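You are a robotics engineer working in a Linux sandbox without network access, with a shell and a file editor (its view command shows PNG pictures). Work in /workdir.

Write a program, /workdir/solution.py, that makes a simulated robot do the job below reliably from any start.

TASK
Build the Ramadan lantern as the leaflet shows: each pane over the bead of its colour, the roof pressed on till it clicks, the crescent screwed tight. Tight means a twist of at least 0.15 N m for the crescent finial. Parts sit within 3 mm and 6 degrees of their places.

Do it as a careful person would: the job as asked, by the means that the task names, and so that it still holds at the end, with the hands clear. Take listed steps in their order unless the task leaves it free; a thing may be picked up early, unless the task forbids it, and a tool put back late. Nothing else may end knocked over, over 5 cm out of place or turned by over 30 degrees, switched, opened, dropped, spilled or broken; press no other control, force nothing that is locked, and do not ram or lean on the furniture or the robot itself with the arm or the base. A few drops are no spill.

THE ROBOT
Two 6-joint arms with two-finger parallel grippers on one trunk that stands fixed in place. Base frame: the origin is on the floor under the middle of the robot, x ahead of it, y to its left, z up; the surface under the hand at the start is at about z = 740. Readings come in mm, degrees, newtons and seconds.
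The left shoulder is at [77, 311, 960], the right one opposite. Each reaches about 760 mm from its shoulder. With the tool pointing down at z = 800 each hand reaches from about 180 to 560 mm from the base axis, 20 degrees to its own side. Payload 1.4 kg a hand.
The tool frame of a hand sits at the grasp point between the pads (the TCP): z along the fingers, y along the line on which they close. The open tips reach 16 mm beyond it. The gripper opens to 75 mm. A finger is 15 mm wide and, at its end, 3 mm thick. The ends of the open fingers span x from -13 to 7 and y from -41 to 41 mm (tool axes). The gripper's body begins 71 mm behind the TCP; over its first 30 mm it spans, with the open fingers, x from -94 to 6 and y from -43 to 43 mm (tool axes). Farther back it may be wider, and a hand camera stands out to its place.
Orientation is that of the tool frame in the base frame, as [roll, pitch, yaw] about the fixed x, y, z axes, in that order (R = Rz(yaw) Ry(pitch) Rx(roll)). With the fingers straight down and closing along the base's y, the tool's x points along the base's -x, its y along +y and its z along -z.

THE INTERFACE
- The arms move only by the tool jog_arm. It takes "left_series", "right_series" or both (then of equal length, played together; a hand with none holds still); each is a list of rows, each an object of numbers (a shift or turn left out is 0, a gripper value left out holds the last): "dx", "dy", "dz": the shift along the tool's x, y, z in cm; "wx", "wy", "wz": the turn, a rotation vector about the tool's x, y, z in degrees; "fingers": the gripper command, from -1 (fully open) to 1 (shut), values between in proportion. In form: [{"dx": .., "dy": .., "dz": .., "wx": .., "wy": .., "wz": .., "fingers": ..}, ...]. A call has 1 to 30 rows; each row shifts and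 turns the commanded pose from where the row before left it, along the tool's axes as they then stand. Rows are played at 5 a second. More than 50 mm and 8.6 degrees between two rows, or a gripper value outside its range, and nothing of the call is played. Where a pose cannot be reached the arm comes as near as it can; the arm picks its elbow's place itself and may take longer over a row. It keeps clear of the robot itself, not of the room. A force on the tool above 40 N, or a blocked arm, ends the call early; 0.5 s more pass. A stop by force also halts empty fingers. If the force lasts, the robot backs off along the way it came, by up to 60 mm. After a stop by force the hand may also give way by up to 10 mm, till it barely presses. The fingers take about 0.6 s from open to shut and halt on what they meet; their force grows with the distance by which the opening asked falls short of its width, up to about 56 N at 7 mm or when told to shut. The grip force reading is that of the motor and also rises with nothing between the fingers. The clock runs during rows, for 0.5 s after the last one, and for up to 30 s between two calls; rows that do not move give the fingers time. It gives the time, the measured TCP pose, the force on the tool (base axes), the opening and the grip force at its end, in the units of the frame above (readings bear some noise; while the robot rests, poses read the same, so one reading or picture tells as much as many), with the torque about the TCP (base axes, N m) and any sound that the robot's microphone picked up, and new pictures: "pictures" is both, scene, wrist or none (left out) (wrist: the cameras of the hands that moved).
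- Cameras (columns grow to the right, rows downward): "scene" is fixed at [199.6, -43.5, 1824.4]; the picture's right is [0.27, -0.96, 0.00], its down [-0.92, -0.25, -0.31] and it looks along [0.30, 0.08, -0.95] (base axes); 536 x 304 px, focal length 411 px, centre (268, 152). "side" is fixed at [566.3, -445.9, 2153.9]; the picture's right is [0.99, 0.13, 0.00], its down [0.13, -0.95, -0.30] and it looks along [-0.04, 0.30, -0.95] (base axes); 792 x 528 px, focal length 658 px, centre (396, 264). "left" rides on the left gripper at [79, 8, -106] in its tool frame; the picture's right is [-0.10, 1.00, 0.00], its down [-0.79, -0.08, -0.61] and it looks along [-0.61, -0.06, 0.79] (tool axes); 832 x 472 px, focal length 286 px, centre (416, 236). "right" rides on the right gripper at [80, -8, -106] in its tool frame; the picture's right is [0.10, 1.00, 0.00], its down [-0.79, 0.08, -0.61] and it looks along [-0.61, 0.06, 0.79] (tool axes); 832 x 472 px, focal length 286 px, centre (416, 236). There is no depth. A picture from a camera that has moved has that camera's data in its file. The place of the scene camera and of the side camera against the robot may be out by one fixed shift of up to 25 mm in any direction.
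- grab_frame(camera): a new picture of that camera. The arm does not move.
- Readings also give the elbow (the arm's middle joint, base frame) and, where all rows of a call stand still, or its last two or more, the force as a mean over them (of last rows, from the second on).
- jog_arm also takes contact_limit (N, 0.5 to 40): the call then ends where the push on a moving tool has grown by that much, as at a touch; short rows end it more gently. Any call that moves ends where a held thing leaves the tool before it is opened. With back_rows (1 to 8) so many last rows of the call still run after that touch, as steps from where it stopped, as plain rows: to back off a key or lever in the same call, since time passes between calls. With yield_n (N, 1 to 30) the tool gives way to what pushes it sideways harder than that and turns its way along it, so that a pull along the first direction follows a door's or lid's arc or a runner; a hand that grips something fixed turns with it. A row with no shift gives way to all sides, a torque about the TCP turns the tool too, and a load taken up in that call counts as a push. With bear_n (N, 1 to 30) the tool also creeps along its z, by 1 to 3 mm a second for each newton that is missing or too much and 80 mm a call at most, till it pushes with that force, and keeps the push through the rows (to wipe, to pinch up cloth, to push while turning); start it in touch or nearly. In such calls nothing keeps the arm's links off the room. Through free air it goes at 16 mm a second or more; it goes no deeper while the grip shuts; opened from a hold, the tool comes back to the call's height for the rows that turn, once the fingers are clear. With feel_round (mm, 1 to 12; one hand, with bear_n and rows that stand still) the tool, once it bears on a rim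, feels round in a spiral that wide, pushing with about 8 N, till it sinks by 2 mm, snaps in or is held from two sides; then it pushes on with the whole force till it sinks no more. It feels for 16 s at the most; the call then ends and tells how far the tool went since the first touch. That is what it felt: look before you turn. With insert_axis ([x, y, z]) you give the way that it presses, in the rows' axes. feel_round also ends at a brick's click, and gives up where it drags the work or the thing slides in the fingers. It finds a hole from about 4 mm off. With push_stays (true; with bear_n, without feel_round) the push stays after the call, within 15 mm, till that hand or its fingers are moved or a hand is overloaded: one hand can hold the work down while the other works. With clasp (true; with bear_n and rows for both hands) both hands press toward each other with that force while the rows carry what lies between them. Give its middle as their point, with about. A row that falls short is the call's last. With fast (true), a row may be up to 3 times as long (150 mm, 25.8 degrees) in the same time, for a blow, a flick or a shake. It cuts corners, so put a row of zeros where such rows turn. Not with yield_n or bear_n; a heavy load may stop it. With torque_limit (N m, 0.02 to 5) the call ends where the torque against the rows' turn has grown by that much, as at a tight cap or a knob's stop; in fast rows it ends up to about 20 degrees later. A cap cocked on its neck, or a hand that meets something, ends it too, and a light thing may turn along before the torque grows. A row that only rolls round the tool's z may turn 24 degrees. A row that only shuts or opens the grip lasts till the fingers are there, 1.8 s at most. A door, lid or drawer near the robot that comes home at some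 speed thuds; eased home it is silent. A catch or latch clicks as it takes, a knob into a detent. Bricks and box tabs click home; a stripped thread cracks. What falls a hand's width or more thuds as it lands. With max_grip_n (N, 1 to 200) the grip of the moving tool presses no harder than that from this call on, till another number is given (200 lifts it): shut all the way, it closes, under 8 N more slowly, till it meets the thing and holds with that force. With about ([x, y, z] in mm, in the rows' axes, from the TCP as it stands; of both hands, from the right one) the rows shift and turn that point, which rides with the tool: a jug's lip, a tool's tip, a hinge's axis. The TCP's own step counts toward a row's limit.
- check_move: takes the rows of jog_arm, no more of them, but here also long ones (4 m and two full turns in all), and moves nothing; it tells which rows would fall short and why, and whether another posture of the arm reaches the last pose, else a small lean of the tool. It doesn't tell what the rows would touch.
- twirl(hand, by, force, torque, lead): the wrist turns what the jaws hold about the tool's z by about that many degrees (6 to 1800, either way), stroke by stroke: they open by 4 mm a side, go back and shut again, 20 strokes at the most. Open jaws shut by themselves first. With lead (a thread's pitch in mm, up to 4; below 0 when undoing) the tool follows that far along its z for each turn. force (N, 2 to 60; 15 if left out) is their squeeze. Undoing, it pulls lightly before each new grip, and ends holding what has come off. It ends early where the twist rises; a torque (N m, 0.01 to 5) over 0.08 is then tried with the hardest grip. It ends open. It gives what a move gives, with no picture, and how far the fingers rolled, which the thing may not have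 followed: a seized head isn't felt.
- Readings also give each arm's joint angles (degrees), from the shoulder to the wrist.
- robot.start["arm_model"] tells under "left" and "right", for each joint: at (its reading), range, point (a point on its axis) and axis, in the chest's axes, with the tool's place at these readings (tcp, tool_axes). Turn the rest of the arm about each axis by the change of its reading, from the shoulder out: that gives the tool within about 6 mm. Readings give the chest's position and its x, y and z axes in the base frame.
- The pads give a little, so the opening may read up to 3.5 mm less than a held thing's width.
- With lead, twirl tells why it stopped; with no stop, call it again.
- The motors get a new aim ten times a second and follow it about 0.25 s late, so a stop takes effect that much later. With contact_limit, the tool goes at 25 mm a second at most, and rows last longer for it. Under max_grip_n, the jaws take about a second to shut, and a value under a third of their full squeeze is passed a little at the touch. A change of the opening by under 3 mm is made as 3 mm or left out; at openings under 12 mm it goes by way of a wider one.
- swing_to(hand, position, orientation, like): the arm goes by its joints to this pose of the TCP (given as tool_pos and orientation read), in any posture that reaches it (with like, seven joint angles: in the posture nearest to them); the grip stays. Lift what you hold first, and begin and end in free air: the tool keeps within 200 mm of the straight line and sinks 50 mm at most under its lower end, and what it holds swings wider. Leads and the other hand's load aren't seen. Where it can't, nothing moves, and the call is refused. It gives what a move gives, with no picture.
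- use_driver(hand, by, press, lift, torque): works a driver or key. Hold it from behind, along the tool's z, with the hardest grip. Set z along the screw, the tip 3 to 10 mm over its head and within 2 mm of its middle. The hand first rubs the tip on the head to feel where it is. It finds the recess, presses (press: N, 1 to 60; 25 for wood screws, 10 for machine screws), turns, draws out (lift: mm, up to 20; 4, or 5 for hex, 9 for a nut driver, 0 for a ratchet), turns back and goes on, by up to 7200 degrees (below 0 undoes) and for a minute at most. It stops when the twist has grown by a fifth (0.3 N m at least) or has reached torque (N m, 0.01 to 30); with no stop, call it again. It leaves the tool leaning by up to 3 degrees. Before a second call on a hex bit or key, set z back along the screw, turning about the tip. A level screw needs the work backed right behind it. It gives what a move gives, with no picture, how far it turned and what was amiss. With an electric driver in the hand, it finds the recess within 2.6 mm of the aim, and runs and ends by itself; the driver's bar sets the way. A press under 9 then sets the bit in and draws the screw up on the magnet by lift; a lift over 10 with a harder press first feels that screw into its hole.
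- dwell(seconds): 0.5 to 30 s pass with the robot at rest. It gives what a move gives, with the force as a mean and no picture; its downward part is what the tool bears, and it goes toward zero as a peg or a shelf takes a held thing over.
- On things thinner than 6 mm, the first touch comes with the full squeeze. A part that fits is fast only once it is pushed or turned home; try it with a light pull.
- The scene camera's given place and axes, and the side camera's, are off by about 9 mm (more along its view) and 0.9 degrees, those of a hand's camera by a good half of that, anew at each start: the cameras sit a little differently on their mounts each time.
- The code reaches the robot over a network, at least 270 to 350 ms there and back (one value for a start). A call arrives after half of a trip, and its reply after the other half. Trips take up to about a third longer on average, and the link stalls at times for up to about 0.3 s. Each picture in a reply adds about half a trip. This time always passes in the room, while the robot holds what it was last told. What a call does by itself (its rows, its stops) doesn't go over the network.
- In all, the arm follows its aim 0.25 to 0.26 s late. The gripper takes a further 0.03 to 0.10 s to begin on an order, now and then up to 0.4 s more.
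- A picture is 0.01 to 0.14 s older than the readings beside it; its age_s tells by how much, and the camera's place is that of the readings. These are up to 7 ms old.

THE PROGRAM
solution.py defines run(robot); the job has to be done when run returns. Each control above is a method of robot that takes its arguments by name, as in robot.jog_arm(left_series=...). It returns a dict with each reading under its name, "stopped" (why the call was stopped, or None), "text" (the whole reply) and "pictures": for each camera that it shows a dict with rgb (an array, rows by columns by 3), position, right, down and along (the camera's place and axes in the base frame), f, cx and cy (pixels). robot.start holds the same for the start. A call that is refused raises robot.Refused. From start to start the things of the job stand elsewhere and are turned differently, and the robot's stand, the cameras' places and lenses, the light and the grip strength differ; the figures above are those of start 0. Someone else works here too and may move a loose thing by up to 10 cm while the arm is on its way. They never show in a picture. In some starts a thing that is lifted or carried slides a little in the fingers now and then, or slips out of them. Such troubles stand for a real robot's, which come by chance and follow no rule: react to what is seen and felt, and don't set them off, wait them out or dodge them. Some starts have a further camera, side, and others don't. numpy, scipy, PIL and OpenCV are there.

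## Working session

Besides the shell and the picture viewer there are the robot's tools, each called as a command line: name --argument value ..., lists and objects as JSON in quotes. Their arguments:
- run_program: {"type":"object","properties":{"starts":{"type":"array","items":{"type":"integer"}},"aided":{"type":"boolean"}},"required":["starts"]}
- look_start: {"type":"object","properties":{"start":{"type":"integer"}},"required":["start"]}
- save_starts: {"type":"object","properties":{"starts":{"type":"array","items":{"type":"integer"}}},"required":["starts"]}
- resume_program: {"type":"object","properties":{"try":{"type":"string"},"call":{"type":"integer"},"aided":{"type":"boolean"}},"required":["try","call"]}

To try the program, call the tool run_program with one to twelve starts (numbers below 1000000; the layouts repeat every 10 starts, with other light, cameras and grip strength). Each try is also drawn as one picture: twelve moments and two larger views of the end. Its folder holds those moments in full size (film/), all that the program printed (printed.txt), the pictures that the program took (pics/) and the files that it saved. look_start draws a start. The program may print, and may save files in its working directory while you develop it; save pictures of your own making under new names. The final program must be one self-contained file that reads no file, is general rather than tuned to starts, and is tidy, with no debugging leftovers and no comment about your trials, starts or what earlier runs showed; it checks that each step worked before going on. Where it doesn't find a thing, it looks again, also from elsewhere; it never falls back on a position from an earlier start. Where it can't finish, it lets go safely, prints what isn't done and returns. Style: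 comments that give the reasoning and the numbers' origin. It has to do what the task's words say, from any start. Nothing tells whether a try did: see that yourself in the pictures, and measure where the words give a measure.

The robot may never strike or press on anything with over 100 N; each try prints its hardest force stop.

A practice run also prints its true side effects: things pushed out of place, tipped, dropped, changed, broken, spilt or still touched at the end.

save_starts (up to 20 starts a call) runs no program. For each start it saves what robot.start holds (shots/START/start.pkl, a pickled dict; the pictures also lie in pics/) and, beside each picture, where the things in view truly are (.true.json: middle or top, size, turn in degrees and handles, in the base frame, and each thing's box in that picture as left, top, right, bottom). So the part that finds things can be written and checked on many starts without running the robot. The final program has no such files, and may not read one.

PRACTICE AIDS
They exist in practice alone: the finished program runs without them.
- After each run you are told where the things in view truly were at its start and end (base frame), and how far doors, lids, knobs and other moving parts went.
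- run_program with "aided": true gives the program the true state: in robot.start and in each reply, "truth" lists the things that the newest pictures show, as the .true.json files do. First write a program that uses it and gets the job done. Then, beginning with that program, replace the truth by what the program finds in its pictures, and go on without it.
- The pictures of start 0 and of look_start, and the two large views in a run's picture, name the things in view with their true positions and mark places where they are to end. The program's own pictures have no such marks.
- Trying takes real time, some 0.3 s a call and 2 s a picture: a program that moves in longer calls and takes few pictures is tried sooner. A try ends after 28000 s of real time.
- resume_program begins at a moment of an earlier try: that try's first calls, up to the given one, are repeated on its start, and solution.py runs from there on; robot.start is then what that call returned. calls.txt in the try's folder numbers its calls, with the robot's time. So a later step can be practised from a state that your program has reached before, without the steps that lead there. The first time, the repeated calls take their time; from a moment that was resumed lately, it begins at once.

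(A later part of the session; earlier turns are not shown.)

run_program --starts '[101,102,103]' --aided true

```text
start 101: the program crashed; ended at 16 s after 6 calls; force stops 0; side effects: none; picture: runs/009_start101/film.png
truly, at the start (base frame, mm): lantern frame middle [557.0, 27.0, 804.0], turned 81.0 degrees; tall wax candle middle [405.0, 374.0, 795.0], turned -91.0 degrees; red pane middle [470.0, 373.0, 803.0], turned -91.0 degrees; green pane middle [471.0, 449.0, 803.0], turned -91.0 degrees; blue pane middle [469.0, 297.0, 803.0], turned -91.0 degrees; red pane middle [544.0, 448.0, 803.0], turned -91.0 degrees; green pane middle [542.0, 296.0, 803.0], turned -91.0 degrees; blue pane middle [543.0, 372.0, 803.0], turned -91.0 degrees; copper dome middle [504.0, -382.0, 768.0], turned 42.0 degrees; lantern roof middle [492.0, -185.0, 808.0], turned -87.0 degrees; crescent finial middle [432.0, -379.0, 756.0], turned 8.0 degrees; roof board middle [495.0, -237.0, 746.0], turned -87.0 degrees; pane board middle [475.0, 373.0, 756.0], turned -91.0 degrees
truly, at the end (base frame, mm): lantern frame middle [557.0, 27.0, 804.0], turned 81.0 degrees; tall wax candle middle [405.0, 374.0, 795.0], turned -91.0 degrees; red pane middle [470.0, 373.0, 803.0], turned -91.0 degrees; green pane middle [471.0, 449.0, 803.0], turned -91.0 degrees; blue pane middle [469.0, 297.0, 803.0], turned -91.0 degrees; red pane middle [544.0, 448.0, 803.0], turned -91.0 degrees; green pane middle [542.0, 296.0, 803.0], turned -91.0 degrees; blue pane middle [543.0, 372.0, 803.0], turned -91.0 degrees; copper dome middle [504.0, -382.0, 768.0], turned 42.0 degrees; lantern roof middle [492.0, -185.0, 808.0], turned -87.0 degrees; crescent finial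 middle [432.0, -379.0, 756.0], turned 8.0 degrees; roof board middle [495.0, -237.0, 746.0], turned -87.0 degrees; pane board middle [475.0, 373.0, 756.0], turned -91.0 degrees; lantern leaflet middle [814.0, 129.0, 873.0], turned -88.0 degrees
right 0.9867556248615181 [  78.86   -6.07 -104.61]
left 0.9810809572269124 [  80.17    8.56 -106.47]
r 5 0.92 564 [-31.01   4.11 -13.71   1.12   4.57  -3.02] miss [15. 11.  9.]
r 9 0.91 570 [-1.06  1.89 -6.06  0.01  2.01 -0.07] miss [-0.  3. -1.]
r 11 0.91 514 [ 0.03  0.08  0.35 -0.12  0.07 -0.03] miss [3. 2. 8.]
r 13 0.91 534 [-1.08  1.73 -0.36  0.12 -0.09  0.11] miss [-0.  0. -5.]
r 16 0.88 490 [-0.57 -0.98 -0.1   0.07  0.18  0.04] miss [-0. -3.  0.]
[ 0.   -0.52  0.39 -5.39  0.88 -2.56  0.46 -0.11 -0.02] [577.7 28.8 740.0 | yaw 20.6 tilt 0.2] [{'name': 'lantern frame', 'centre': [557.0, 27.0, 804.0], 'size': [173.0, 150.0, 128.0], 'yaw': 81.0, 'tilt': 0, 'foot_top_z': [740.0, 868.0]}]
Traceback (most recent call last):
  File "solution.py", line 687, in run
    a.go(shift(0,0,70)@G,width=50); look(a,shift(0,0,45)@G,0)
    ~~~~^^^^^^^^^^^^^^^^^^^^^^^^^^
  File "solution.py", line 580, in go
    raise Failed('a pose is out of reach')
<run_path>.Failed: a pose is out of reach

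start 102: the program crashed; ended at 136 s after 35 calls; force stops 0; side effects: none; picture: runs/009_start102/film.png
truly, at the start (base frame, mm): lantern frame middle [526.0, -15.0, 804.0], turned 114.0 degrees; tall wax candle middle [459.0, 323.0, 795.0], turned -84.0 degrees; red pane middle [524.0, 330.0, 803.0], turned -84.0 degrees; green pane middle [516.0, 406.0, 803.0], turned -84.0 degrees; blue pane middle [531.0, 255.0, 803.0], turned -84.0 degrees; red pane middle [588.0, 413.0, 803.0], turned -84.0 degrees; green pane middle [604.0, 262.0, 803.0], turned -84.0 degrees; blue pane middle [596.0, 338.0, 803.0], turned -84.0 degrees; copper dome middle [436.0, -422.0, 768.0], turned -24.0 degrees; lantern roof middle [486.0, -247.0, 808.0], turned 139.0 degrees; crescent finial middle [510.0, -383.0, 761.0], turned -16.0 degrees; pane board middle [529.0, 331.0, 756.0], turned -84.0 degrees; roof board middle [535.0, -300.0, 746.0], turned -90.0 degrees
truly, at the end (base frame, mm): lantern frame middle [327.0, -7.0, 804.0], turned 114.0 degrees; tall wax candle middle [459.0, 323.0, 795.0], turned -84.0 degrees; red pane middle [524.0, 330.0, 803.0], turned -84.0 degrees; green pane middle [516.0, 406.0, 803.0], turned -84.0 degrees; blue pane middle [531.0, 255.0, 803.0], turned -84.0 degrees; red pane middle [588.0, 413.0, 803.0], turned -84.0 degrees; green pane middle [604.0, 262.0, 803.0], turned -84.0 degrees; blue pane middle [596.0, 338.0, 803.0], turned -84.0 degrees; copper dome middle [436.0, -422.0, 768.0], turned -24.0 degrees; lantern roof middle [486.0, -247.0, 808.0], turned 139.0 degrees; crescent finial middle [510.0, -383.0, 761.0], turned -16.0 degrees; pane board middle [529.0, 331.0, 756.0], turned -84.0 degrees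; roof board middle [535.0, -300.0, 746.0], turned -90.0 degrees
 150.0, 128.0], 'yaw': 114.0, 'tilt': 0, 'foot_top_z': [740.0, 868.0]}]
r 42 0.69 545 [ 18.22 -11.61   7.48   0.64  -0.3    0.81] miss [-8.  1. -3.]
r 48 0.72 587 [ 15.34 -15.33   3.47  -0.16  -0.26   0.35] miss [-12.  -5.  -2.]
r 52 0.71 539 [2.23 0.29 0.03 0.25 0.36 0.38] miss [-13.  -5.  -2.]
r 55 0.77 630 [-0.44 -1.26  0.93  0.17 -0.41 -0.2 ] miss [-7. -7.  2.]
r 60 0.75 628 [-1.5   1.11 -0.73 -0.23  0.2  -0.02] miss [-7. -4.  4.]
r 64 0.73 473 [ 0.76 -0.73  1.43 -0.01  0.01 -0.07] miss [-5. -4.  1.]
r 68 0.75 474 [ 1.51  0.56  1.66  0.51 -0.48  0.41] miss [-5. -4. -2.]
r 72 0.73 503 [ 0.54  0.94 -0.39 -0.22  0.28 -0.14] miss [-5. -6. -4.]
r 77 0.72 498 [-0.17 -0.46 -0.46 -0.09 -0.25 -0.03] miss [-6. -3.  0.]
[-0.38 -0.22  0.72  1.74  1.99 -0.46 -0.08 -1.04 -0.43] [321.9 -3.0 740.8 | yaw -5.2 tilt 0.1] [{'name': 'lantern frame', 'centre': [327.0, -7.0, 804.0], 'size': [173.0, 150.0, 128.0], 'yaw': 114.0, 'tilt': 0, 'foot_top_z': [740.0, 868.0]}]
l 86 0.74 615 [ -4.82 -46.59   6.05  -4.49   0.27  -1.31] miss [-14.  12.  -2.]
l 91 0.72 502 [ 5.78 -3.86  2.23  0.58 -0.54  0.28] miss [ 2. -7. -2.]
l 96 0.74 608 [ 0.74  1.64 -2.18 -0.19  0.03 -0.12] miss [1. 0. 1.]
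l 100 0.74 561 [ 0.62 -1.54  0.53  0.56 -0.12 -0.2 ] miss [ 1. -2.  3.]
l 104 0.75 537 [-0.09  0.77 -1.48 -0.54  0.09  0.26] miss [-3.  3. -2.]
l 108 0.74 626 [-0.38  1.11  0.17  0.8   0.3   0.19] miss [-3.  1. -1.]
l 111 0.78 611 [-0.76 -0.77  1.31 -0.4   0.22 -0.1 ] miss [-2.  1. -0.]
l 115 0.72 577 [-1.74  1.18 -2.51  0.11 -0.48 -0.11] miss [ 4.  3. -0.]
l 119 0.69 469 [0.06 5.04 1.77 0.59 0.08 0.06] miss [1. 1. 0.]
l 126 0.76 504 [ 0.89 -0.22  2.92 -0.13  0.54 -0.18] miss [-1. -1. -2.]
l 131 0.73 492 [-0.21 -2.2  -2.69  0.39 -0.52  0.19] miss [-3.  0. -1.]
[-0.06 -0.24  0.95  2.15 -0.45 -2.5   0.32  0.42 -1.06] [315.1 -15.3 739.0 | yaw -5.0 tilt 0.6] [{'name': 'lantern frame', 'centre': [327.0, -7.0, 804.0], 'size': [173.0, 150.0, 128.0], 'yaw': 114.0, 'tilt': 0, 'foot_top_z': [740.0, 868.0]}]
Traceback (most recent call last):
  File "solution.py", line 696, in run
    pickle.dump(data,open('data.pkl','wb')); print('wall',t0,time.time())
    ~~~~~~~~~~~^^^^^^^^^^^^^^^^^^^^^^^^^^^^
_pickle.PicklingError: Can't pickle <class '<run_path>.Fit'>: import of module '<run_path>' failed

start 103: the program crashed; ended at 110 s after 35 calls; force stops 0; side effects: none; picture: runs/009_start103/film.png
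truly, at the start (base frame, mm): lantern frame middle [564.0, -31.0, 804.0], turned -11.0 degrees; tall wax candle middle [406.0, 275.0, 795.0], turned -80.0 degrees; red pane middle [470.0, 286.0, 803.0], turned -80.0 degrees; green pane middle [457.0, 361.0, 803.0], turned -80.0 degrees; blue pane middle [483.0, 212.0, 803.0], turned -80.0 degrees; red pane middle [529.0, 374.0, 803.0], turned -80.0 degrees; green pane middle [555.0, 224.0, 803.0], turned -80.0 degrees; blue pane middle [542.0, 299.0, 803.0], turned -80.0 degrees; copper dome middle [515.0, -321.0, 773.0], turned -173.0 degrees; lantern roof middle [401.0, -477.0, 803.0], turned -64.0 degrees; crescent finial middle [378.0, -323.0, 753.0], turned 56.0 degrees; pane board middle [475.0, 287.0, 756.0], turned -80.0 degrees; roof board middle [485.0, -346.0, 746.0], turned -84.0 degrees
truly, at the end (base frame, mm): lantern frame middle [317.0, -1.0, 804.0], turned -10.0 degrees; tall wax candle middle [406.0, 275.0, 795.0], turned -80.0 degrees; red pane middle [470.0, 286.0, 803.0], turned -80.0 degrees; green pane middle [457.0, 361.0, 803.0], turned -80.0 degrees; blue pane middle [483.0, 212.0, 803.0], turned -80.0 degrees; red pane middle [529.0, 374.0, 803.0], turned -80.0 degrees; green pane middle [555.0, 224.0, 803.0], turned -80.0 degrees; blue pane middle [542.0, 299.0, 803.0], turned -80.0 degrees; copper dome middle [515.0, -321.0, 773.0], turned -173.0 degrees; lantern roof middle [401.0, -477.0, 803.0], turned -64.0 degrees; crescent finial middle [378.0, -323.0, 753.0], turned 56.0 degrees; pane board middle [475.0, 287.0, 756.0], turned -80.0 degrees; roof board middle [485.0, -346.0, 746.0], turned -84.0 degrees
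-1.0, 804.0], 'size': [173.0, 150.0, 128.0], 'yaw': -10.0, 'tilt': 0, 'foot_top_z': [740.0, 868.0]}]
r 34 0.92 601 [17.67  5.79  2.57  0.58  0.27  1.47] miss [-2. -2. -1.]
r 38 0.93 499 [ 0.1  -0.88  0.03  0.02 -0.14 -0.36] miss [-0. -0.  1.]
r 43 0.95 568 [-0.27  2.59 -1.05  0.5  -0.48  0.22] miss [0. 0. 1.]
r 47 0.91 542 [ 0.93 -2.38  1.54 -0.66  0.34 -0.17] miss [0. 1. 0.]
r 51 0.94 488 [-1.48  1.26 -1.43  0.53 -0.01  0.03] miss [ 0. -0. -0.]
r 53 0.93 479 [ 0.01  2.71  0.07  0.19 -0.1   0.18] miss [-1.  2. -2.]
r 56 0.91 588 [ 1.05 -2.7   0.62 -0.44  0.08 -0.11] miss [ 0.  0. -1.]
r 59 0.91 558 [-1.3  -0.96  0.11  0.05  0.42 -0.29] miss [-1. -0. -0.]
r 62 0.93 608 [ 0.75  0.23  0.85 -0.23 -0.12  0.17] miss [-1.  0. -1.]
[-0.    1.06 -1.16  0.8  -1.31 -2.94 -0.67  0.24  0.23] [319.6 -2.2 740.9 | yaw 49.2 tilt 0.1] [{'name': 'lantern frame', 'centre': [317.0, -1.0, 804.0], 'size': [173.0, 150.0, 128.0], 'yaw': -10.0, 'tilt': 0, 'foot_top_z': [740.0, 868.0]}]
l 71 0.9 522 [23.03 -6.39  1.56 -1.6  -1.61  0.45] miss [-8.  4.  1.]
l 77 0.91 574 [ 1.22 -4.04  2.67 -0.58  0.08  0.3 ] miss [-1. -3. -3.]
l 82 0.93 476 [ 2.01  0.   -0.31  0.12 -0.04  0.02] miss [-2.  1.  1.]
l 84 0.94 474 [-2.    0.3  -0.04  0.02  0.01 -0.1 ] miss [0. 1. 1.]
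l 87 0.9 599 [ 1.76 -0.64 -0.83 -0.3   0.12  0.27] miss [-1.  2. -0.]
l 90 0.91 606 [-0.26  0.47  1.79  0.21 -0.24 -0.13] miss [ 0. -1. -0.]
l 93 0.91 563 [ 0.82 -1.09 -1.6   0.08  0.16  0.06] miss [-1. -1. -1.]
l 96 0.92 443 [-1.84  0.98  1.83 -0.17  0.06 -0.09] miss [-1. -1. -2.]
l 99 0.9 612 [ 2.71 -0.39 -0.65  0.04 -0.15  0.11] miss [-0. -1.  0.]
l 101 0.91 603 [ 0.27  0.22 -0.14  0.13  0.07  0.16] miss [ 0. -0.  1.]
l 105 0.9 636 [-2.16 -1.14 -1.07 -0.34  0.11 -0.35] miss [-0.  0.  1.]
[-0.    0.36  0.02  1.77 -0.47 -0.34 -0.11  0.78  0.27] [309.7 -5.9 739.2 | yaw 49.4 tilt 0.2] [{'name': 'lantern frame', 'centre': [317.0, -1.0, 804.0], 'size': [173.0, 150.0, 128.0], 'yaw': -10.0, 'tilt': 0, 'foot_top_z': [740.0, 868.0]}]
Traceback (most recent call last):
  File "solution.py", line 696, in run
    pickle.dump(data,open('data.pkl','wb')); print('wall',t0,time.time())
    ~~~~~~~~~~~^^^^^^^^^^^^^^^^^^^^^^^^^^^^
_pickle.PicklingError: Can't pickle <class '<run_path>.Fit'>: import of module '<run_path>' failed
```

```bash
cd /workdir/runs; head -14 009_start102/printed.txt | cut -c1-260; head -12 009_start103/printed.txt | cut -c1-260; ls 009_start102/pics | head -20 | tr '\n' ' '; cat 009_start102/pics/002_right.json; ls -l --time-style=full-iso 009_start10*/printed.txt 009_start10*/solution.py 009_start10*/pics/000_left.png; df -h /workdir | tail -1
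```

```text
right 0.9280256504742583 [  84.52   -7.23 -108.6 ]
left 0.9602101236792364 [  84.3    13.96 -115.19]
r 6 0.7 589 [ -2.6  -11.56   0.48  -2.95   0.8   -0.33] miss [-10.   0.   2.]
r 11 0.69 490 [ 4.14 -1.51  3.16  0.1  -0.93  0.05] miss [-0.  0. -4.]
r 16 0.7 505 [ 2.47 -1.94  0.72  0.3  -0.14 -0.29] miss [ 1. -0. -3.]
r 19 0.74 493 [ 0.93 -0.18  0.02 -0.04 -0.03 -0.1 ] miss [-0. -2.  2.]
r 22 0.7 573 [-0.23  0.36 -1.05 -0.19 -0.03  0.11] miss [-2.  1.  1.]
[ 0.   -0.24  0.28  1.65  1.87  1.23  0.09  0.19  0.33] [518.2 -6.3 739.2 | yaw 53.1 tilt 0.1] [{'name': 'lantern frame', 'centre': [526.0, -15.0, 804.0], 'size': [173.0, 150.0, 128.0], 'yaw': 114.0, 'tilt': 0, 'foot_top_z': [740.0, 868.0]}]
r 28 0.74 394 [ 1.47 -2.79  3.89  0.23 -0.74 -0.22] miss [ 1.  0. -5.]
grip 20.2 33.2
None 20.2 [5.1, 2.4, -0.8] [{'name': 'lantern frame', 'centre': [327.0, -7.0, 804.0], 'size': [173.0, 150.0, 128.0], 'yaw': 114.0, 'tilt': 0, 'foot_top_z': [740.0, 868.0]}]
r 42 0.69 545 [ 18.22 -11.61   7.48   0.64  -0.3    0.81] miss [-8.  1. -3.]
r 48 0.72 587 [ 15.34 -15.33   3.47  -0.16  -0.26   0.35] miss [-12.  -5.  -2.]
r 52 0.71 539 [2.23 0.29 0.03 0.25 0.36 0.38] miss [-13.  -5.  -2.]
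right 0.9926346229763586 [  77.54   -8.73 -106.68]
left 0.972926329221798 [  81.4     6.94 -104.  ]
r 5 0.88 502 [ 0.34  5.56  1.18  2.48  0.47 -3.  ] miss [-0. -6. -0.]
r 8 0.94 442 [-5.29  3.72 -2.5   0.15  1.29 -0.09] miss [ 8.  3. -2.]
r 10 0.95 444 [-0.52  0.92 -0.53  0.23 -0.12  0.2 ] miss [-1. -2.  1.]
r 13 0.94 569 [-0.01  1.19  0.74 -0.3   0.05  0.01] miss [-0. -1. -3.]
r 16 0.91 621 [ 0.17 -1.14 -0.96 -0.16  0.02  0.11] miss [-1. -1. -0.]
[ 0.    1.06 -1.37  1.04 -0.99 -3.22 -0.25  0.07  0.82] [567.3 -33.2 739.3 | yaw -11.4 tilt 0.1] [{'name': 'lantern frame', 'centre': [564.0, -31.0, 804.0], 'size': [173.0, 150.0, 128.0], 'yaw': -11.0, 'tilt': 0, 'foot_top_z': [740.0, 868.0]}]
r 19 0.91 398 [ 0.51 -1.81  1.81  0.15 -0.15 -0.19] miss [-1. -1. -6.]
grip 20.2 35.6
None 20.2 [5.4, 3.1, 1.0] [{'name': 'lantern frame', 'centre': [317.0, -1.0, 804.0], 'size': [173.0, 150.0, 128.0], 'yaw': -10.0, 'tilt': 0, 'foot_top_z': [740.0, 868.0]}]
r 34 0.92 601 [17.67  5.79  2.57  0.58  0.27  1.47] miss [-2. -2. -1.]
000_left.json 000_left.png 000_right.json 000_right.png 000_scene.json 000_scene.png 000_side.json 000_side.png 002_right.json 002_right.png 004_right.json 004_right.png 006_right.json 006_right.png 007_right.json 007_right.png 009_right.json 009_right.png 012_right.json 012_right.png {"position": [477.7, -194.8, 1003.4], "right": [-0.9762, 0.2092, -0.0584], "down": [0.0425, 0.4478, 0.8931], "along": [0.2129, 0.8693, -0.4461], "f": 286.2, "cx": 416.0, "cy": 236.0, "age_s": 0.035}-rw-r--r-- 1 agent agent 553005 1970-01-01 00:00:00.000000000 +0000 009_start101/pics/000_left.png
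-rw-r--r-- 1 agent agent   1208 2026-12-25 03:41:57.813673586 +0000 009_start101/printed.txt
-rw-r--r-- 1 agent agent  34848 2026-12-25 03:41:29.979438274 +0000 009_start101/solution.py
-rw-r--r-- 1 agent agent 563188 1970-01-01 00:00:00.000000000 +0000 009_start102/pics/000_left.png
-rw-r--r-- 1 agent agent   3390 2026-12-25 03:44:30.769680038 +0000 009_start102/printed.txt
-rw-r--r-- 1 agent agent  34848 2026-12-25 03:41:30.518659150 +0000 009_start102/solution.py
-rw-r--r-- 1 agent agent 530917 1970-01-01 00:00:00.000000000 +0000 009_start103/pics/000_left.png
-rw-r--r-- 1 agent agent   3354 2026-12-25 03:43:54.316958013 +0000 009_start103/printed.txt
-rw-r--r-- 1 agent agent  34848 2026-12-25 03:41:29.157577457 +0000 009_start103/solution.py
/dev/vda        252G  1.8G   80G   3% /
```

View /workdir/runs/009_start102/film.png

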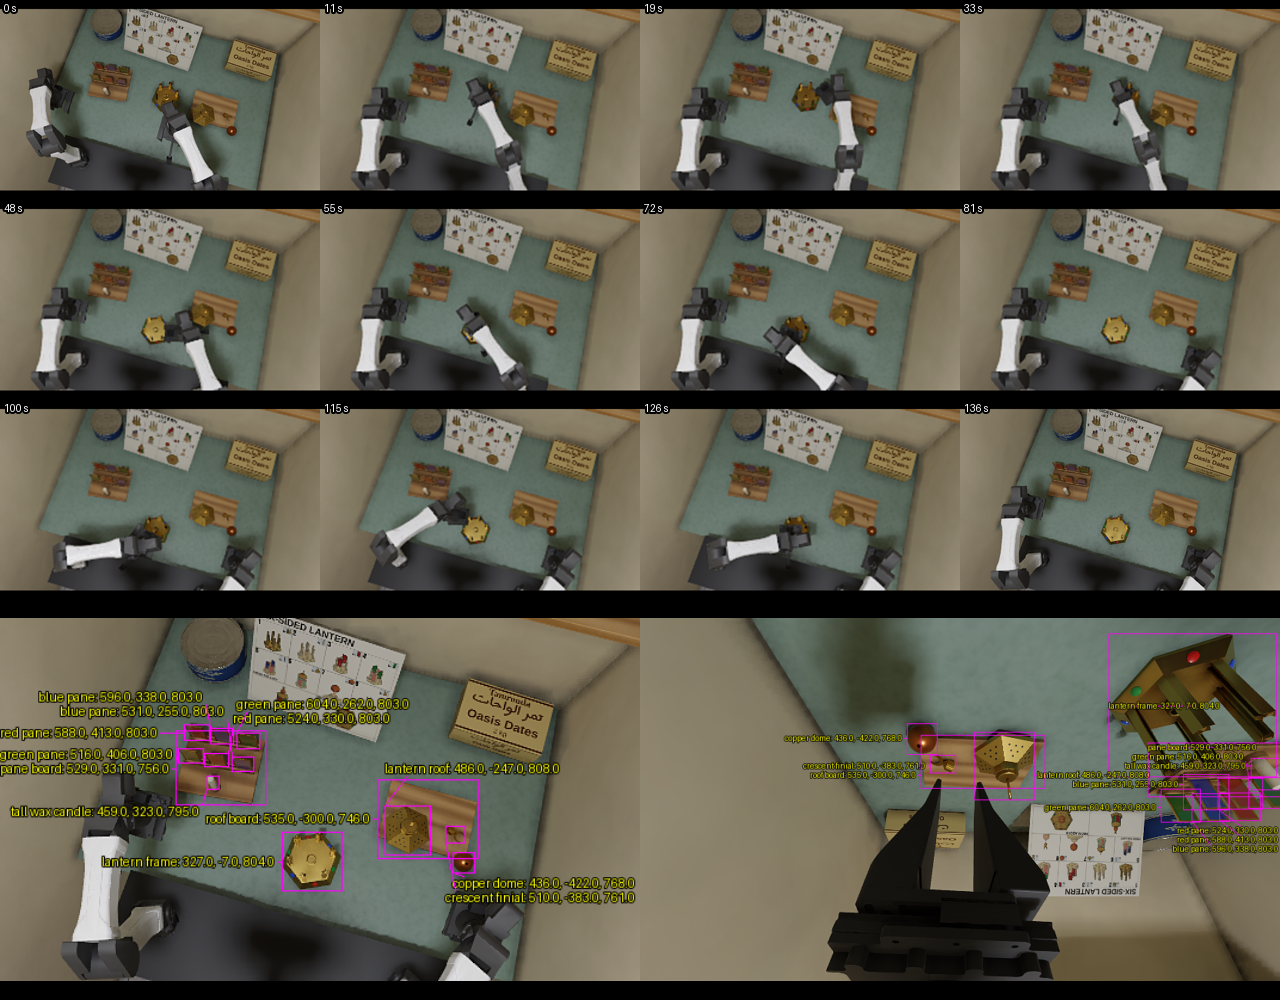

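```bash
cd /workdir; ls; ls dev dev/src; cat dev/build.sh; cat dev/src/a_geometry.py dev/src/b_shapes.py
```

```text
__pycache__
dev
pics
runs
shots
solution.py
start0
tools_show.py
dev:
Troof.pkl
Ts.pkl
Ts2.pkl
base.py
build.sh
cal1.py
crop.py
ex1.py
ex2.py
ex3.py
ex4.py
ex5.py
fin.pkl
finger.pkl
geo2.py
geo_dome.py
geo_fin.py
geo_finger.py
geo_finger2.py
geo_frame.py
geo_roof.py
kin.py
lib.py
mont.py
src
t1.py
tools.py
vis0.py
x_collect.py

dev/src:
a_geometry.py
b_shapes.py
c_vision.py
d_arm.py
#!/bin/bash
# build.sh [script] : library + dev tools + script -> solution.py ; no argument: the clean program
cd /workdir/dev
if [ -z "$1" ]; then cat src/[a-e]_*.py > ../solution.py
else (cat src/[a-e]_*.py; echo; echo "import pickle,time,os; np.set_printoptions(precision=2,suppress=True,linewidth=200)"; cat tools.py "$@") > ../solution.py; fi
python -m py_compile ../solution.py && wc -l ../solution.py
"""Builds the Ramadan lantern in the leaflet's order: candle, panes, roof, dome, crescent.

The arms are soft and their readings are some degrees off, while the fits are a millimetre or two.
So every part is measured by fitting its edges to a wrist picture, both where it lies and again in
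the fingers, and is then moved against the lantern as that same picture shows it.

Lengths are in mm, angles in degrees, forces in N. A pose is a 4 x 4 matrix in the base frame.
"""
import math
from collections import namedtuple

import cv2
import numpy as np
from scipy.optimize import least_squares
from scipy.spatial import ConvexHull

TABLE = 740.0  # the top's height, from the task
UP, ZERO = np.array([0.0, 0.0, 1.0]), np.zeros(3)


class Failed(Exception):
    """A step did not work and cannot be put right where it was noticed."""


# ---------------------------------------------------------------- geometry

def norm(v):
    return float(np.linalg.norm(v))


def unit(v):
    return np.asarray(v, float) / norm(v)


def shift(*p):
    T = np.eye(4)
    T[:len(p), 3] = p
    return T


def turn(*rotation_vector):
    T = np.eye(4)
    T[:3, :3] = cv2.Rodrigues(np.radians(np.array(rotation_vector, float)))[0]
    return T


def rx(a):
    return turn(a, 0, 0)


def ry(a):
    return turn(0, a, 0)


def rz(a):
    return turn(0, 0, a)


def axes(x, y, z, origin):
    return np.r_[np.c_[x, y, z, origin], [[0, 0, 0, 1.0]]]


def inverse(T):
    return axes(*T[:3, :3], -T[:3, :3].T @ T[:3, 3])


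def apply(T, points):
    return np.asarray(points, float) @ T[:3, :3].T + T[:3, 3]


def step(x):
    """The pose for a shift and a rotation vector; the inverse of amounts()."""
    return shift(*x[:3]) @ turn(*x[3:])


def amounts(T):
    return np.r_[T[:3, 3], np.degrees(cv2.Rodrigues(T[:3, :3].copy())[0].ravel())]


def heading(v):
    return math.degrees(math.atan2(v[1], v[0]))


def angle(a, b):
    return math.degrees(math.acos(np.clip(unit(a) @ unit(b), -1, 1)))


def wrap(a, period=360):
    return (a + period / 2) % period - period / 2


def swing(a, b):
    """The least turn that takes direction a to direction b."""
    across = np.cross(a, b)
    return turn(*across * angle(a, b) / max(norm(across), 1e-9))


def about(point, T):
    """The turn T made about a point."""
    return shift(*point) @ T @ shift(*-np.asarray(point))


# ---------------------------------------------------------------- shapes

class Shape:
    """A rigid thing: points along its edges, and the convex solids that can hide them."""

    def __init__(self, name, height):
        self.name = name
        self.middle = np.array([0, 0, height / 2])
        self.marks = np.zeros((0, 5, 3))
        self.limbs = np.zeros((0, 7))  # radius, height, slope and tone of a turned surface
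        self.solids = []

    def mark(self, point, direction, facing=(ZERO, ZERO), tone=ZERO):
        """An edge point. It shows only from the side of both facing normals.

        tone, where it is known, is how the colour changes across the edge toward its right-hand side.
        """
        self.marks = np.r_[self.marks, [[point, unit(direction), tone, *facing]]]

    def line(self, a, b, count, T=np.eye(4)):
        a, b = apply(T, [a, b])
        for f in (np.arange(count) + 0.5) / count:
            self.mark(a + f * (b - a), b - a)

    def circle(self, radius, z, count, T=np.eye(4)):
        for a in np.arange(count) * 360 / count:
            self.mark(apply(T @ rz(a), [radius, 0, z]), (T @ rz(a))[:3, 1])

    def plate_edge(self, point, outward, half, tone=ZERO):
        """A point on the outline of a plate in the x-z plane: its near corner, or the far one where the wall shows."""
        for face in (np.array([0, 1.0, 0]), np.array([0, -1.0, 0])):
            for wall in (1, -1):
                self.mark(point - wall * half * face, np.cross(outward, face), (face, wall * outward), tone)

    def solid(self, corners, T=np.eye(4)):
        planes = ConvexHull(apply(T, corners)).equations
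        self.solids.append(planes[np.unique(planes.round(3), axis=0, return_index=True)[1]])

    def box(self, xs, ys, zs):
        self.solid([(x, y, z) for x in xs for y in ys for z in zs])

    def turned(self, profile, count, tone=ZERO):
        """A convex body of revolution from (radius, height) pairs; its outline depends on the eye."""
        for a, b in zip(np.array(profile, float), np.array(profile[1:], float)):
            along = [[*(a + f * (b - a)), *unit(b - a), *tone] for f in (np.arange(count) + 0.5) / count]
            self.limbs = np.r_[self.limbs, along]
        self.solid([apply(rz(a), [r, 0, z]) for a in range(0, 360, 20) for r, z in profile])

    def edges(self, eye):
        """Point, direction and tone of each edge point that faces an eye given in the thing's own axes."""
        facing = np.einsum('nkj,nj->nk', self.marks[:, 3:], eye - self.marks[:, 0]).min(1) >= 0
        found = [self.marks[facing, :3]]
        r, z, dr, dz = self.limbs.T[:4]
        grazing = (r + dr / dz * (eye[2] - z)) / max(norm(eye[:2]), 1e-6)
        r, z, dr, dz, tone, grazing = (v[abs(grazing) < 1] for v in (r, z, dr, dz, self.limbs[:, 4:], grazing))
        for side in (1, -1):
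            a = math.atan2(eye[1], eye[0]) + side * np.arccos(grazing)
            c, s = np.cos(a), np.sin(a)
            found.append(np.c_[r * c, r * s, z, dr * c, dr * s, dz, -side * tone].reshape(-1, 3, 3))
        return np.concatenate(found)

    def hides(self, eye, points, grow):
        """Which points lie behind the solids, these being grown by so much."""
        hidden = np.zeros(len(points), bool)
        for planes in self.solids:
            rate = (points - eye) @ planes[:, :3].T + 1e-9
            cross = (grow - planes[:, :3] @ eye - planes[:, 3]) / rate
            enter = np.where(rate < 0, cross, 0).max(1)
            hidden |= enter < np.minimum(np.where(rate > 0, cross, 1).min(1), 1)
        return hidden


# All sizes below were measured on the parts. Each part's origin is the middle of its underside.
# The six faces of the frame and of the roof look along y, turned by multiples of 60 degrees.
HEX = math.tan(math.pi / 6)  # half a side for each mm of apothem
FLOOR, POST_TOP, PANE_APOTHEM = 24.0, 128.0, 52.0
PANE_HEIGHT, CANDLE_HEIGHT, DOME_HEIGHT = 102.0, 86.0, 42.0
ROOF_STEP, STUD_TIP = 61.3, 112.0
# Changes of colour in View.tones (brightness, redness, yellowness): onto brass, onto wax, and from brass onto glass.
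BRASS_TONE, WAX_TONE = unit([0, 0.25, 1]), unit([1, 0, -0.5])
GLASS_TONES = {'red': unit([0, 1, -0.3]), 'green': unit([0, -1, -0.2]), 'blue': unit([0, -0.1, -1])}


def frame_shape():
    s = Shape('frame', POST_TOP)
    s.solid([apply(rz(60 * k), [a * HEX, a, z]) for k in range(6) for a, z in ((75, 0), (75, 6), (60, FLOOR))])
    for k in range(6):
        face = rz(60 * k)
        for a, z, count in ((75, 0, 14), (75, 6, 14), (60, FLOOR, 10)):
            s.line([-a * HEX, a, z], [a * HEX, a, z], count, face)
        s.line([75 * HEX, 75, 6], [60 * HEX, 60, FLOOR], 4, face)
        s.line([57 * HEX, 57, FLOOR], [57 * HEX, 57, POST_TOP], 14, face)
        for side in (1, -1):
            # A post holds a pane between two lips, whose tops slope inward to lead it in.
            for back, groove in ((57, 54.5), (47, 49.5)):
                lip = ((back, FLOOR), (back, POST_TOP), (0.8 * back + 0.2 * groove, POST_TOP),
                       (groove, POST_TOP - 6), (groove, FLOOR))
                s.solid([(side * x, a, z) for a, z in lip for x in (21, a * HEX)], face)
                s.line([side * 21, back, FLOOR], [side * 21, back, POST_TOP], 14, face)
                s.line([side * 21, back, POST_TOP], [side * back * HEX, back, POST_TOP], 4, face)
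            s.solid([(side * x, a, z) for a in (49.5, 54.5) for x, z in
                     ((26.5, FLOOR), (26.5, POST_TOP - 6), (a * HEX, FLOOR), (a * HEX, POST_TOP))], face)
    s.turned([(14.3, FLOOR), (14.3, 46)], 4)
    for radius, z in ((14.3, FLOOR), (14.3, 46), (12.4, 46)):
        s.circle(radius, z, 16)
    return s


def roof_shape():
    s = Shape('roof', STUD_TIP)
    s.solid([apply(rz(60 * k), [a * HEX, a, z]) for k in range(6) for a, z in ((61, 0), (61, 10.7), (23.2, 38.7))])
    for k in range(6):
        face = rz(60 * k)
        for z in (0, 10.7):
            s.line([-61 * HEX, 61, z], [61 * HEX, 61, z], 16, face)
        s.line([61 * HEX, 61, 0], [61 * HEX, 61, 10.7], 2, face)
        s.line([61 * HEX, 61, 10.7], [23.2 * HEX, 23.2, 38.7], 12, face)
        for a, z, row in ((50.7, 18.5, (-14, 0, 14)), (41.8, 25.1, (-7, 7)), (33.8, 31.1, (0,))):
            for x in row:
                s.circle(1.7, 0, 4, face @ shift(x, a, z) @ rx(-36.5))
    for radius, low, high in ((23.1, 38.7, 56), (19, 56, ROOF_STEP)):
        s.turned([(radius, low), (radius, high)], 4)
        s.circle(radius, high, 24)
    s.turned([(2.4, ROOF_STEP), (2.4, STUD_TIP - 1)], 14)
    return s


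def dome_shape():
    s = Shape('dome', DOME_HEIGHT)
    s.turned([(23.8, 0), (26.9, 5), (27.7, 13), (28, 20.4), (24.2, 28), (17.6, 35), (8.8, DOME_HEIGHT)], 4)
    for radius, z, count in ((23.8, 0, 36), (28, 20.4, 40), (3.5, DOME_HEIGHT, 14)):
        s.circle(radius, z, count)
    return s


def finial_shape():
    s = Shape('finial', 54)
    s.turned([(12.2, 0), (12.2, 15)], 8)
    s.turned([(12.2, 15), (6.7, 20)], 3)
    s.turned([(6.7, 20), (2.9, 25)], 3)
    s.circle(12.2, 0, 28)
    s.circle(12.2, 15, 28)
    # The crescent is a plate in the x-z plane, bounded by an outer and an inner arc.
    for radius, z, reach, outward in ((16, 39.6, 130, 1), (12.15, 44.3, 100, -1)):
        for a in np.radians(np.linspace(-reach, reach, 22)):
            ray = np.array([math.sin(a), 0, -math.cos(a)])
            s.plate_edge(radius * ray + z * UP, outward * ray, 1.6)
    return s


def pane_shape(colour, hidden=0.0):
    """A pane in its 3 mm brass rim; hidden is how much of its foot a rack covers."""
    s = Shape(colour + ' pane', PANE_HEIGHT)
    borders = [(np.array([x, 0, z]), unit([x, 0, 0])) for x in (-26, 26) for z in np.linspace(hidden + 6, 96, 18)]
    for z, outward in ((PANE_HEIGHT, UP), (0, -UP))[:1 if hidden else 2]:
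        borders += [(np.array([x, 0, z]), outward) for x in np.linspace(-20, 20, 14)]
    for point, outward in borders:
        s.plate_edge(point, outward, 2, BRASS_TONE)
        for face in (np.array([0, 1.0, 0]), np.array([0, -1.0, 0])):
            s.mark(point - 3 * outward + 1.7 * face, np.cross(outward, face), (face, ZERO), GLASS_TONES[colour])
    s.box((-26, 26), (-1.7, 1.7), (0, PANE_HEIGHT))
    return s


def candle_shape(hidden=0.0):
    s = Shape('candle', CANDLE_HEIGHT)
    s.turned([(10, hidden), (10, CANDLE_HEIGHT - 2)], 24, WAX_TONE)
    s.circle(10, CANDLE_HEIGHT - 2, 28)
    if not hidden:
        s.circle(10, 0, 24)
    return s


def hand_shape(width):
    """The fingers' outlines as the hand's own camera sees them, and what of the hand blocks its view."""
    s = Shape('hand', 0)
    outline = ((-37.3, 0, -30), (-7.6, 0, 14.2), (5.6, 0, 15), (5.6, 2.7, 15), (8.1, 5.9, -14.8), (9.8, 18.7, -50))
    for side in (1, -1):
        finger = np.diag([1.0, side, 1, 1]) @ shift(0, width / 2)
        for a, b, count in zip(outline, outline[1:], (14, 4, 2, 10, 12)):
            s.line(a, b, count, finger)
        s.solid([*outline, (-7.6, 2.7, 14.2), (-64, 0, -70), (11, 0, -70), (11, 22, -70)], finger)
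    s.box((-94, 12), (-60, 60), (-170, -64))
    return s


FRAME, ROOF, DOME, FINIAL = frame_shape(), roof_shape(), dome_shape(), finial_shape()
CANDLE, HELD_UP_CANDLE = candle_shape(), candle_shape(20)
PANES = {colour: pane_shape(colour) for colour in GLASS_TONES}
RACKED_PANES = {colour: pane_shape(colour, 20) for colour in GLASS_TONES}
```

```bash
cd /workdir; cat dev/src/c_vision.py
```

```text
# ---------------------------------------------------------------- vision

# score: the share of the expected edges that are there, 0 to 1; count: how many edge points were in view;
# info: the inverse covariance of the pose, for steps in the thing's own axes.
Fit = namedtuple('Fit', 'pose score count info')
NO_FIT = Fit(None, 0.0, 0, None)


class View:
    """One wrist picture, with the camera's pose and the things known to stand in the way."""

    def __init__(self, picture, camera):
        self.rgb = picture['rgb']
        self.f = picture['f']
        self.centre = np.array([picture['cx'], picture['cy']]) - 0.5
        self.camera = camera
        self.blockers = []  # (shape, pose)
        self.maps = {}
        # Logarithms make an edge as strong in shadow as in light; the offset keeps dark grain down.
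        # Brass on wood differs more in hue than in brightness, so two colour channels join in.
        r, g, b = np.moveaxis(np.log(cv2.GaussianBlur(self.rgb.astype(np.float32), (0, 0), 0.6) + 18), 2, 0)
        self.tones = np.dstack([(r + g + b) / 3, 1.4 * (r - g), 1.2 * ((r + g) / 2 - b)])

    def pixels(self, local):
        return local[..., :2] / local[..., 2:] * self.f + self.centre

    def shows(self, points, others=()):
        """Which base-frame points are in the picture with nothing known in front of them."""
        local = apply(inverse(self.camera), points)
        u = self.pixels(local)
        shown = (local[:, 2] > 15) & (u > 2).all(1) & (u < np.array(self.rgb.shape[1::-1]) - 3).all(1)
        for shape, T in (*self.blockers, *others):
            back = inverse(T)
            shown[shown] = ~shape.hides(apply(back, self.camera[:3, 3]), apply(back, points[shown]), 1.0)
        return shown

    def edges(self, shape, T, others=(), solid=True):
        """The visible edge points of a shape at pose T: own coordinates, pixels, pixel normals and tones."""
        seen = inverse(self.camera) @ T
        eye = inverse(seen)[:3, 3]
        marks = shape.edges(eye)
        marks = marks[self.shows(apply(T, marks[:, 0]), others)]
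        if solid:
            marks = marks[~shape.hides(eye, marks[:, 0], -0.25)]
        return (marks[:, 0], *self.project(seen, marks), marks[:, 2])

    def project(self, seen, marks):
        u = self.pixels(apply(seen, marks[:, 0]))
        run = self.pixels(apply(seen, marks[:, 0] + 0.1 * marks[:, 1])) - u
        return u, np.c_[-run[:, 1], run[:, 0]] / (np.linalg.norm(run, axis=1)[:, None] + 1e-9)

    def peaks(self, u, normals, tones, reach):
        """The four strongest edges along each normal: offsets in pixels and strengths from 0 to 1."""
        offsets = np.arange(-reach - 1, reach + 1.01, 0.5)
        across = u[:, None] + offsets[:, None] * normals[:, None]
        profile = 0
        for along in (-1.5, 0, 1.5):
            at = (across + along * normals[:, None, ::-1] * [1, -1]).astype(np.float32)
            profile = profile + cv2.remap(self.tones, at, None, cv2.INTER_CUBIC, borderMode=cv2.BORDER_REPLICATE) / 3
        change = profile[:, 2:] - profile[:, :-2]
        slope = np.where(tones.any(1)[:, None], np.einsum('nkj,nj->nk', change, tones), np.linalg.norm(change, axis=2))
        before, here, after = slope[:, :-2], slope[:, 1:-1], slope[:, 2:]
        tops = np.where((here > before) & (here >= after) & (here > 0), here, 0)
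        best = np.argsort(-tops, 1)[:, :4]
        tops, before, here, after = (np.take_along_axis(v, best, 1) for v in (tops, before, here, after))
        between = 0.25 * (before - after) / np.minimum(before - 2 * here + after, -1e-6)
        return offsets[2:-2][best] + between, tops ** 2 / (tops ** 2 + 0.07 ** 2)  # grain stays under 0.07

    def fit(self, shape, guess, spread=4.0, doubt=(10, 10, 10, 4, 4, 4), others=(), solid=True):
        """Pulls a shape onto the picture's edges, first from spread pixels away, then from ever nearer.

        doubt is how far the guess may be out, as a step in the thing's own axes.
        """
        T, prior = guess, np.diag(1 / np.array(doubt, float) ** 2)
        for sigma in np.geomspace(spread, 0.9, 2 + int(2.2 * math.log(spread))):
            points, u, normals, tones = self.edges(shape, T, others, solid)
            if len(points) < 12:
                return NO_FIT
            offsets, strengths = self.peaks(u, normals, tones, max(3, round(2.5 * sigma)))
            for _ in range(4):
                seen = inverse(self.camera) @ T
                local = apply(seen, points)
                gaps = offsets - ((self.pixels(local) - u) * normals).sum(1)[:, None]
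                pull = strengths * np.exp(-0.5 * (gaps / sigma) ** 2)
                total = pull.sum(1)
                error, weight = (pull * gaps).sum(1) / (total + 1e-9), total / (total + 0.2)
                rate = np.c_[normals, -(normals * local[:, :2]).sum(1) / local[:, 2]]
                rate = rate * (self.f / local[:, 2:]) @ seen[:3, :3]
                # Neighbouring points err together, so each counts for a quarter.
                jacobian = np.c_[rate, np.radians(np.cross(points, rate))] / (2 * sigma)
                info = jacobian.T @ (jacobian * weight[:, None])
                drive = jacobian.T @ (weight * error) / (2 * sigma) - prior @ amounts(inverse(guess) @ T)
                T = T @ step(np.linalg.solve(info + prior, drive))
        return Fit(T, float(np.minimum(pull.max(1) / 0.8, 1).mean()), len(points), info)

    def edge_map(self, tone):
        """For 16 directions and at half size: how much more a pixel lies near such an edge than its surroundings."""
        if tone not in self.maps:
            smooth = cv2.GaussianBlur(self.tones, (0, 0), 0.8)
            gx, gy = (cv2.Sobel(smooth, cv2.CV_32F, *order) / 8 for order in ((1, 0), (0, 1)))
            maps = []
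            for a in np.arange(16) * math.pi / 8:
                across, along = gx * math.cos(a) + gy * math.sin(a), gy * math.cos(a) - gx * math.sin(a)
                if any(tone):
                    slope = across @ np.float32(tone) - abs(along @ np.float32(tone))
                else:
                    slope = np.linalg.norm(across, axis=2) - np.linalg.norm(along, axis=2)
                slope = np.maximum(slope, 0) ** 2
                near = cv2.dilate(slope / (slope + 0.05 ** 2), np.ones((3, 3)))[::2, ::2]
                near = cv2.GaussianBlur(near, (0, 0), 0.8) - 0.8 * cv2.blur(near, (15, 15))
                maps.append(np.pad(near[1:-1, 1:-1], 1))
            self.maps[tone] = np.array(maps)
        return self.maps[tone]

    def search(self, shape, stances, around, radius, keep=8):
        """Likely poses of a shape: each stance (a pose over the origin) is slid over the table near a point.

        A shape's outline is worked out once for each 60 mm square and then only shifted in the picture.
        """
        back, found = inverse(self.camera), []
        slides = np.mgrid[-30:30:2.5, -30:30:2.5].reshape(2, -1).T
        squares = 60.0 * np.arange(-round(radius / 60), round(radius / 60) + 1)
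        for x, y in ((around[0] + x, around[1] + y) for x in squares for y in squares if math.hypot(x, y) < radius + 42):
            middle = apply(shift(x, y) @ stances[0], shape.middle)
            local = apply(back, middle + np.c_[slides, np.zeros(len(slides))])
            spots = self.pixels(local)
            if local[:, 2].min() < 40 or not ((spots > 0) & (spots < self.rgb.shape[1::-1])).all(1).any():
                continue
            moves = np.rint((spots - self.pixels(apply(back, middle))) / 2).astype(np.int32)
            for stance in stances:
                seen = back @ shift(x, y) @ stance
                eye = inverse(seen)[:3, 3]
                marks = shape.edges(eye)
                marks = marks[::1 + len(marks) // 200]
                marks = marks[~shape.hides(eye, marks[:, 0], -0.25)]
                u, normals = self.project(seen, marks)
                bins = np.rint(np.arctan2(normals[:, 1], normals[:, 0]) * 8 / math.pi).astype(np.int32) % 16
                total = np.zeros(len(slides))
                for tone in set(map(tuple, marks[:, 2])):
                    maps, some = self.edge_map(tone), (marks[:, 2] == tone).all(1)
                    at = np.rint(u[some] / 2).astype(np.int32)
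                    column, row = (np.clip(at[:, k, None] + moves[:, k], 0, maps.shape[2 - k] - 1) for k in (0, 1))
                    total += maps.ravel()[(bins[some, None] * maps.shape[1] + row) * maps.shape[2] + column].sum(0)
                found.append((total.max() / max(len(marks), 30), shift(*slides[total.argmax()] + (x, y)) @ stance))
        return [T for _, T in sorted(found, key=lambda entry: -entry[0])[:keep]]
```

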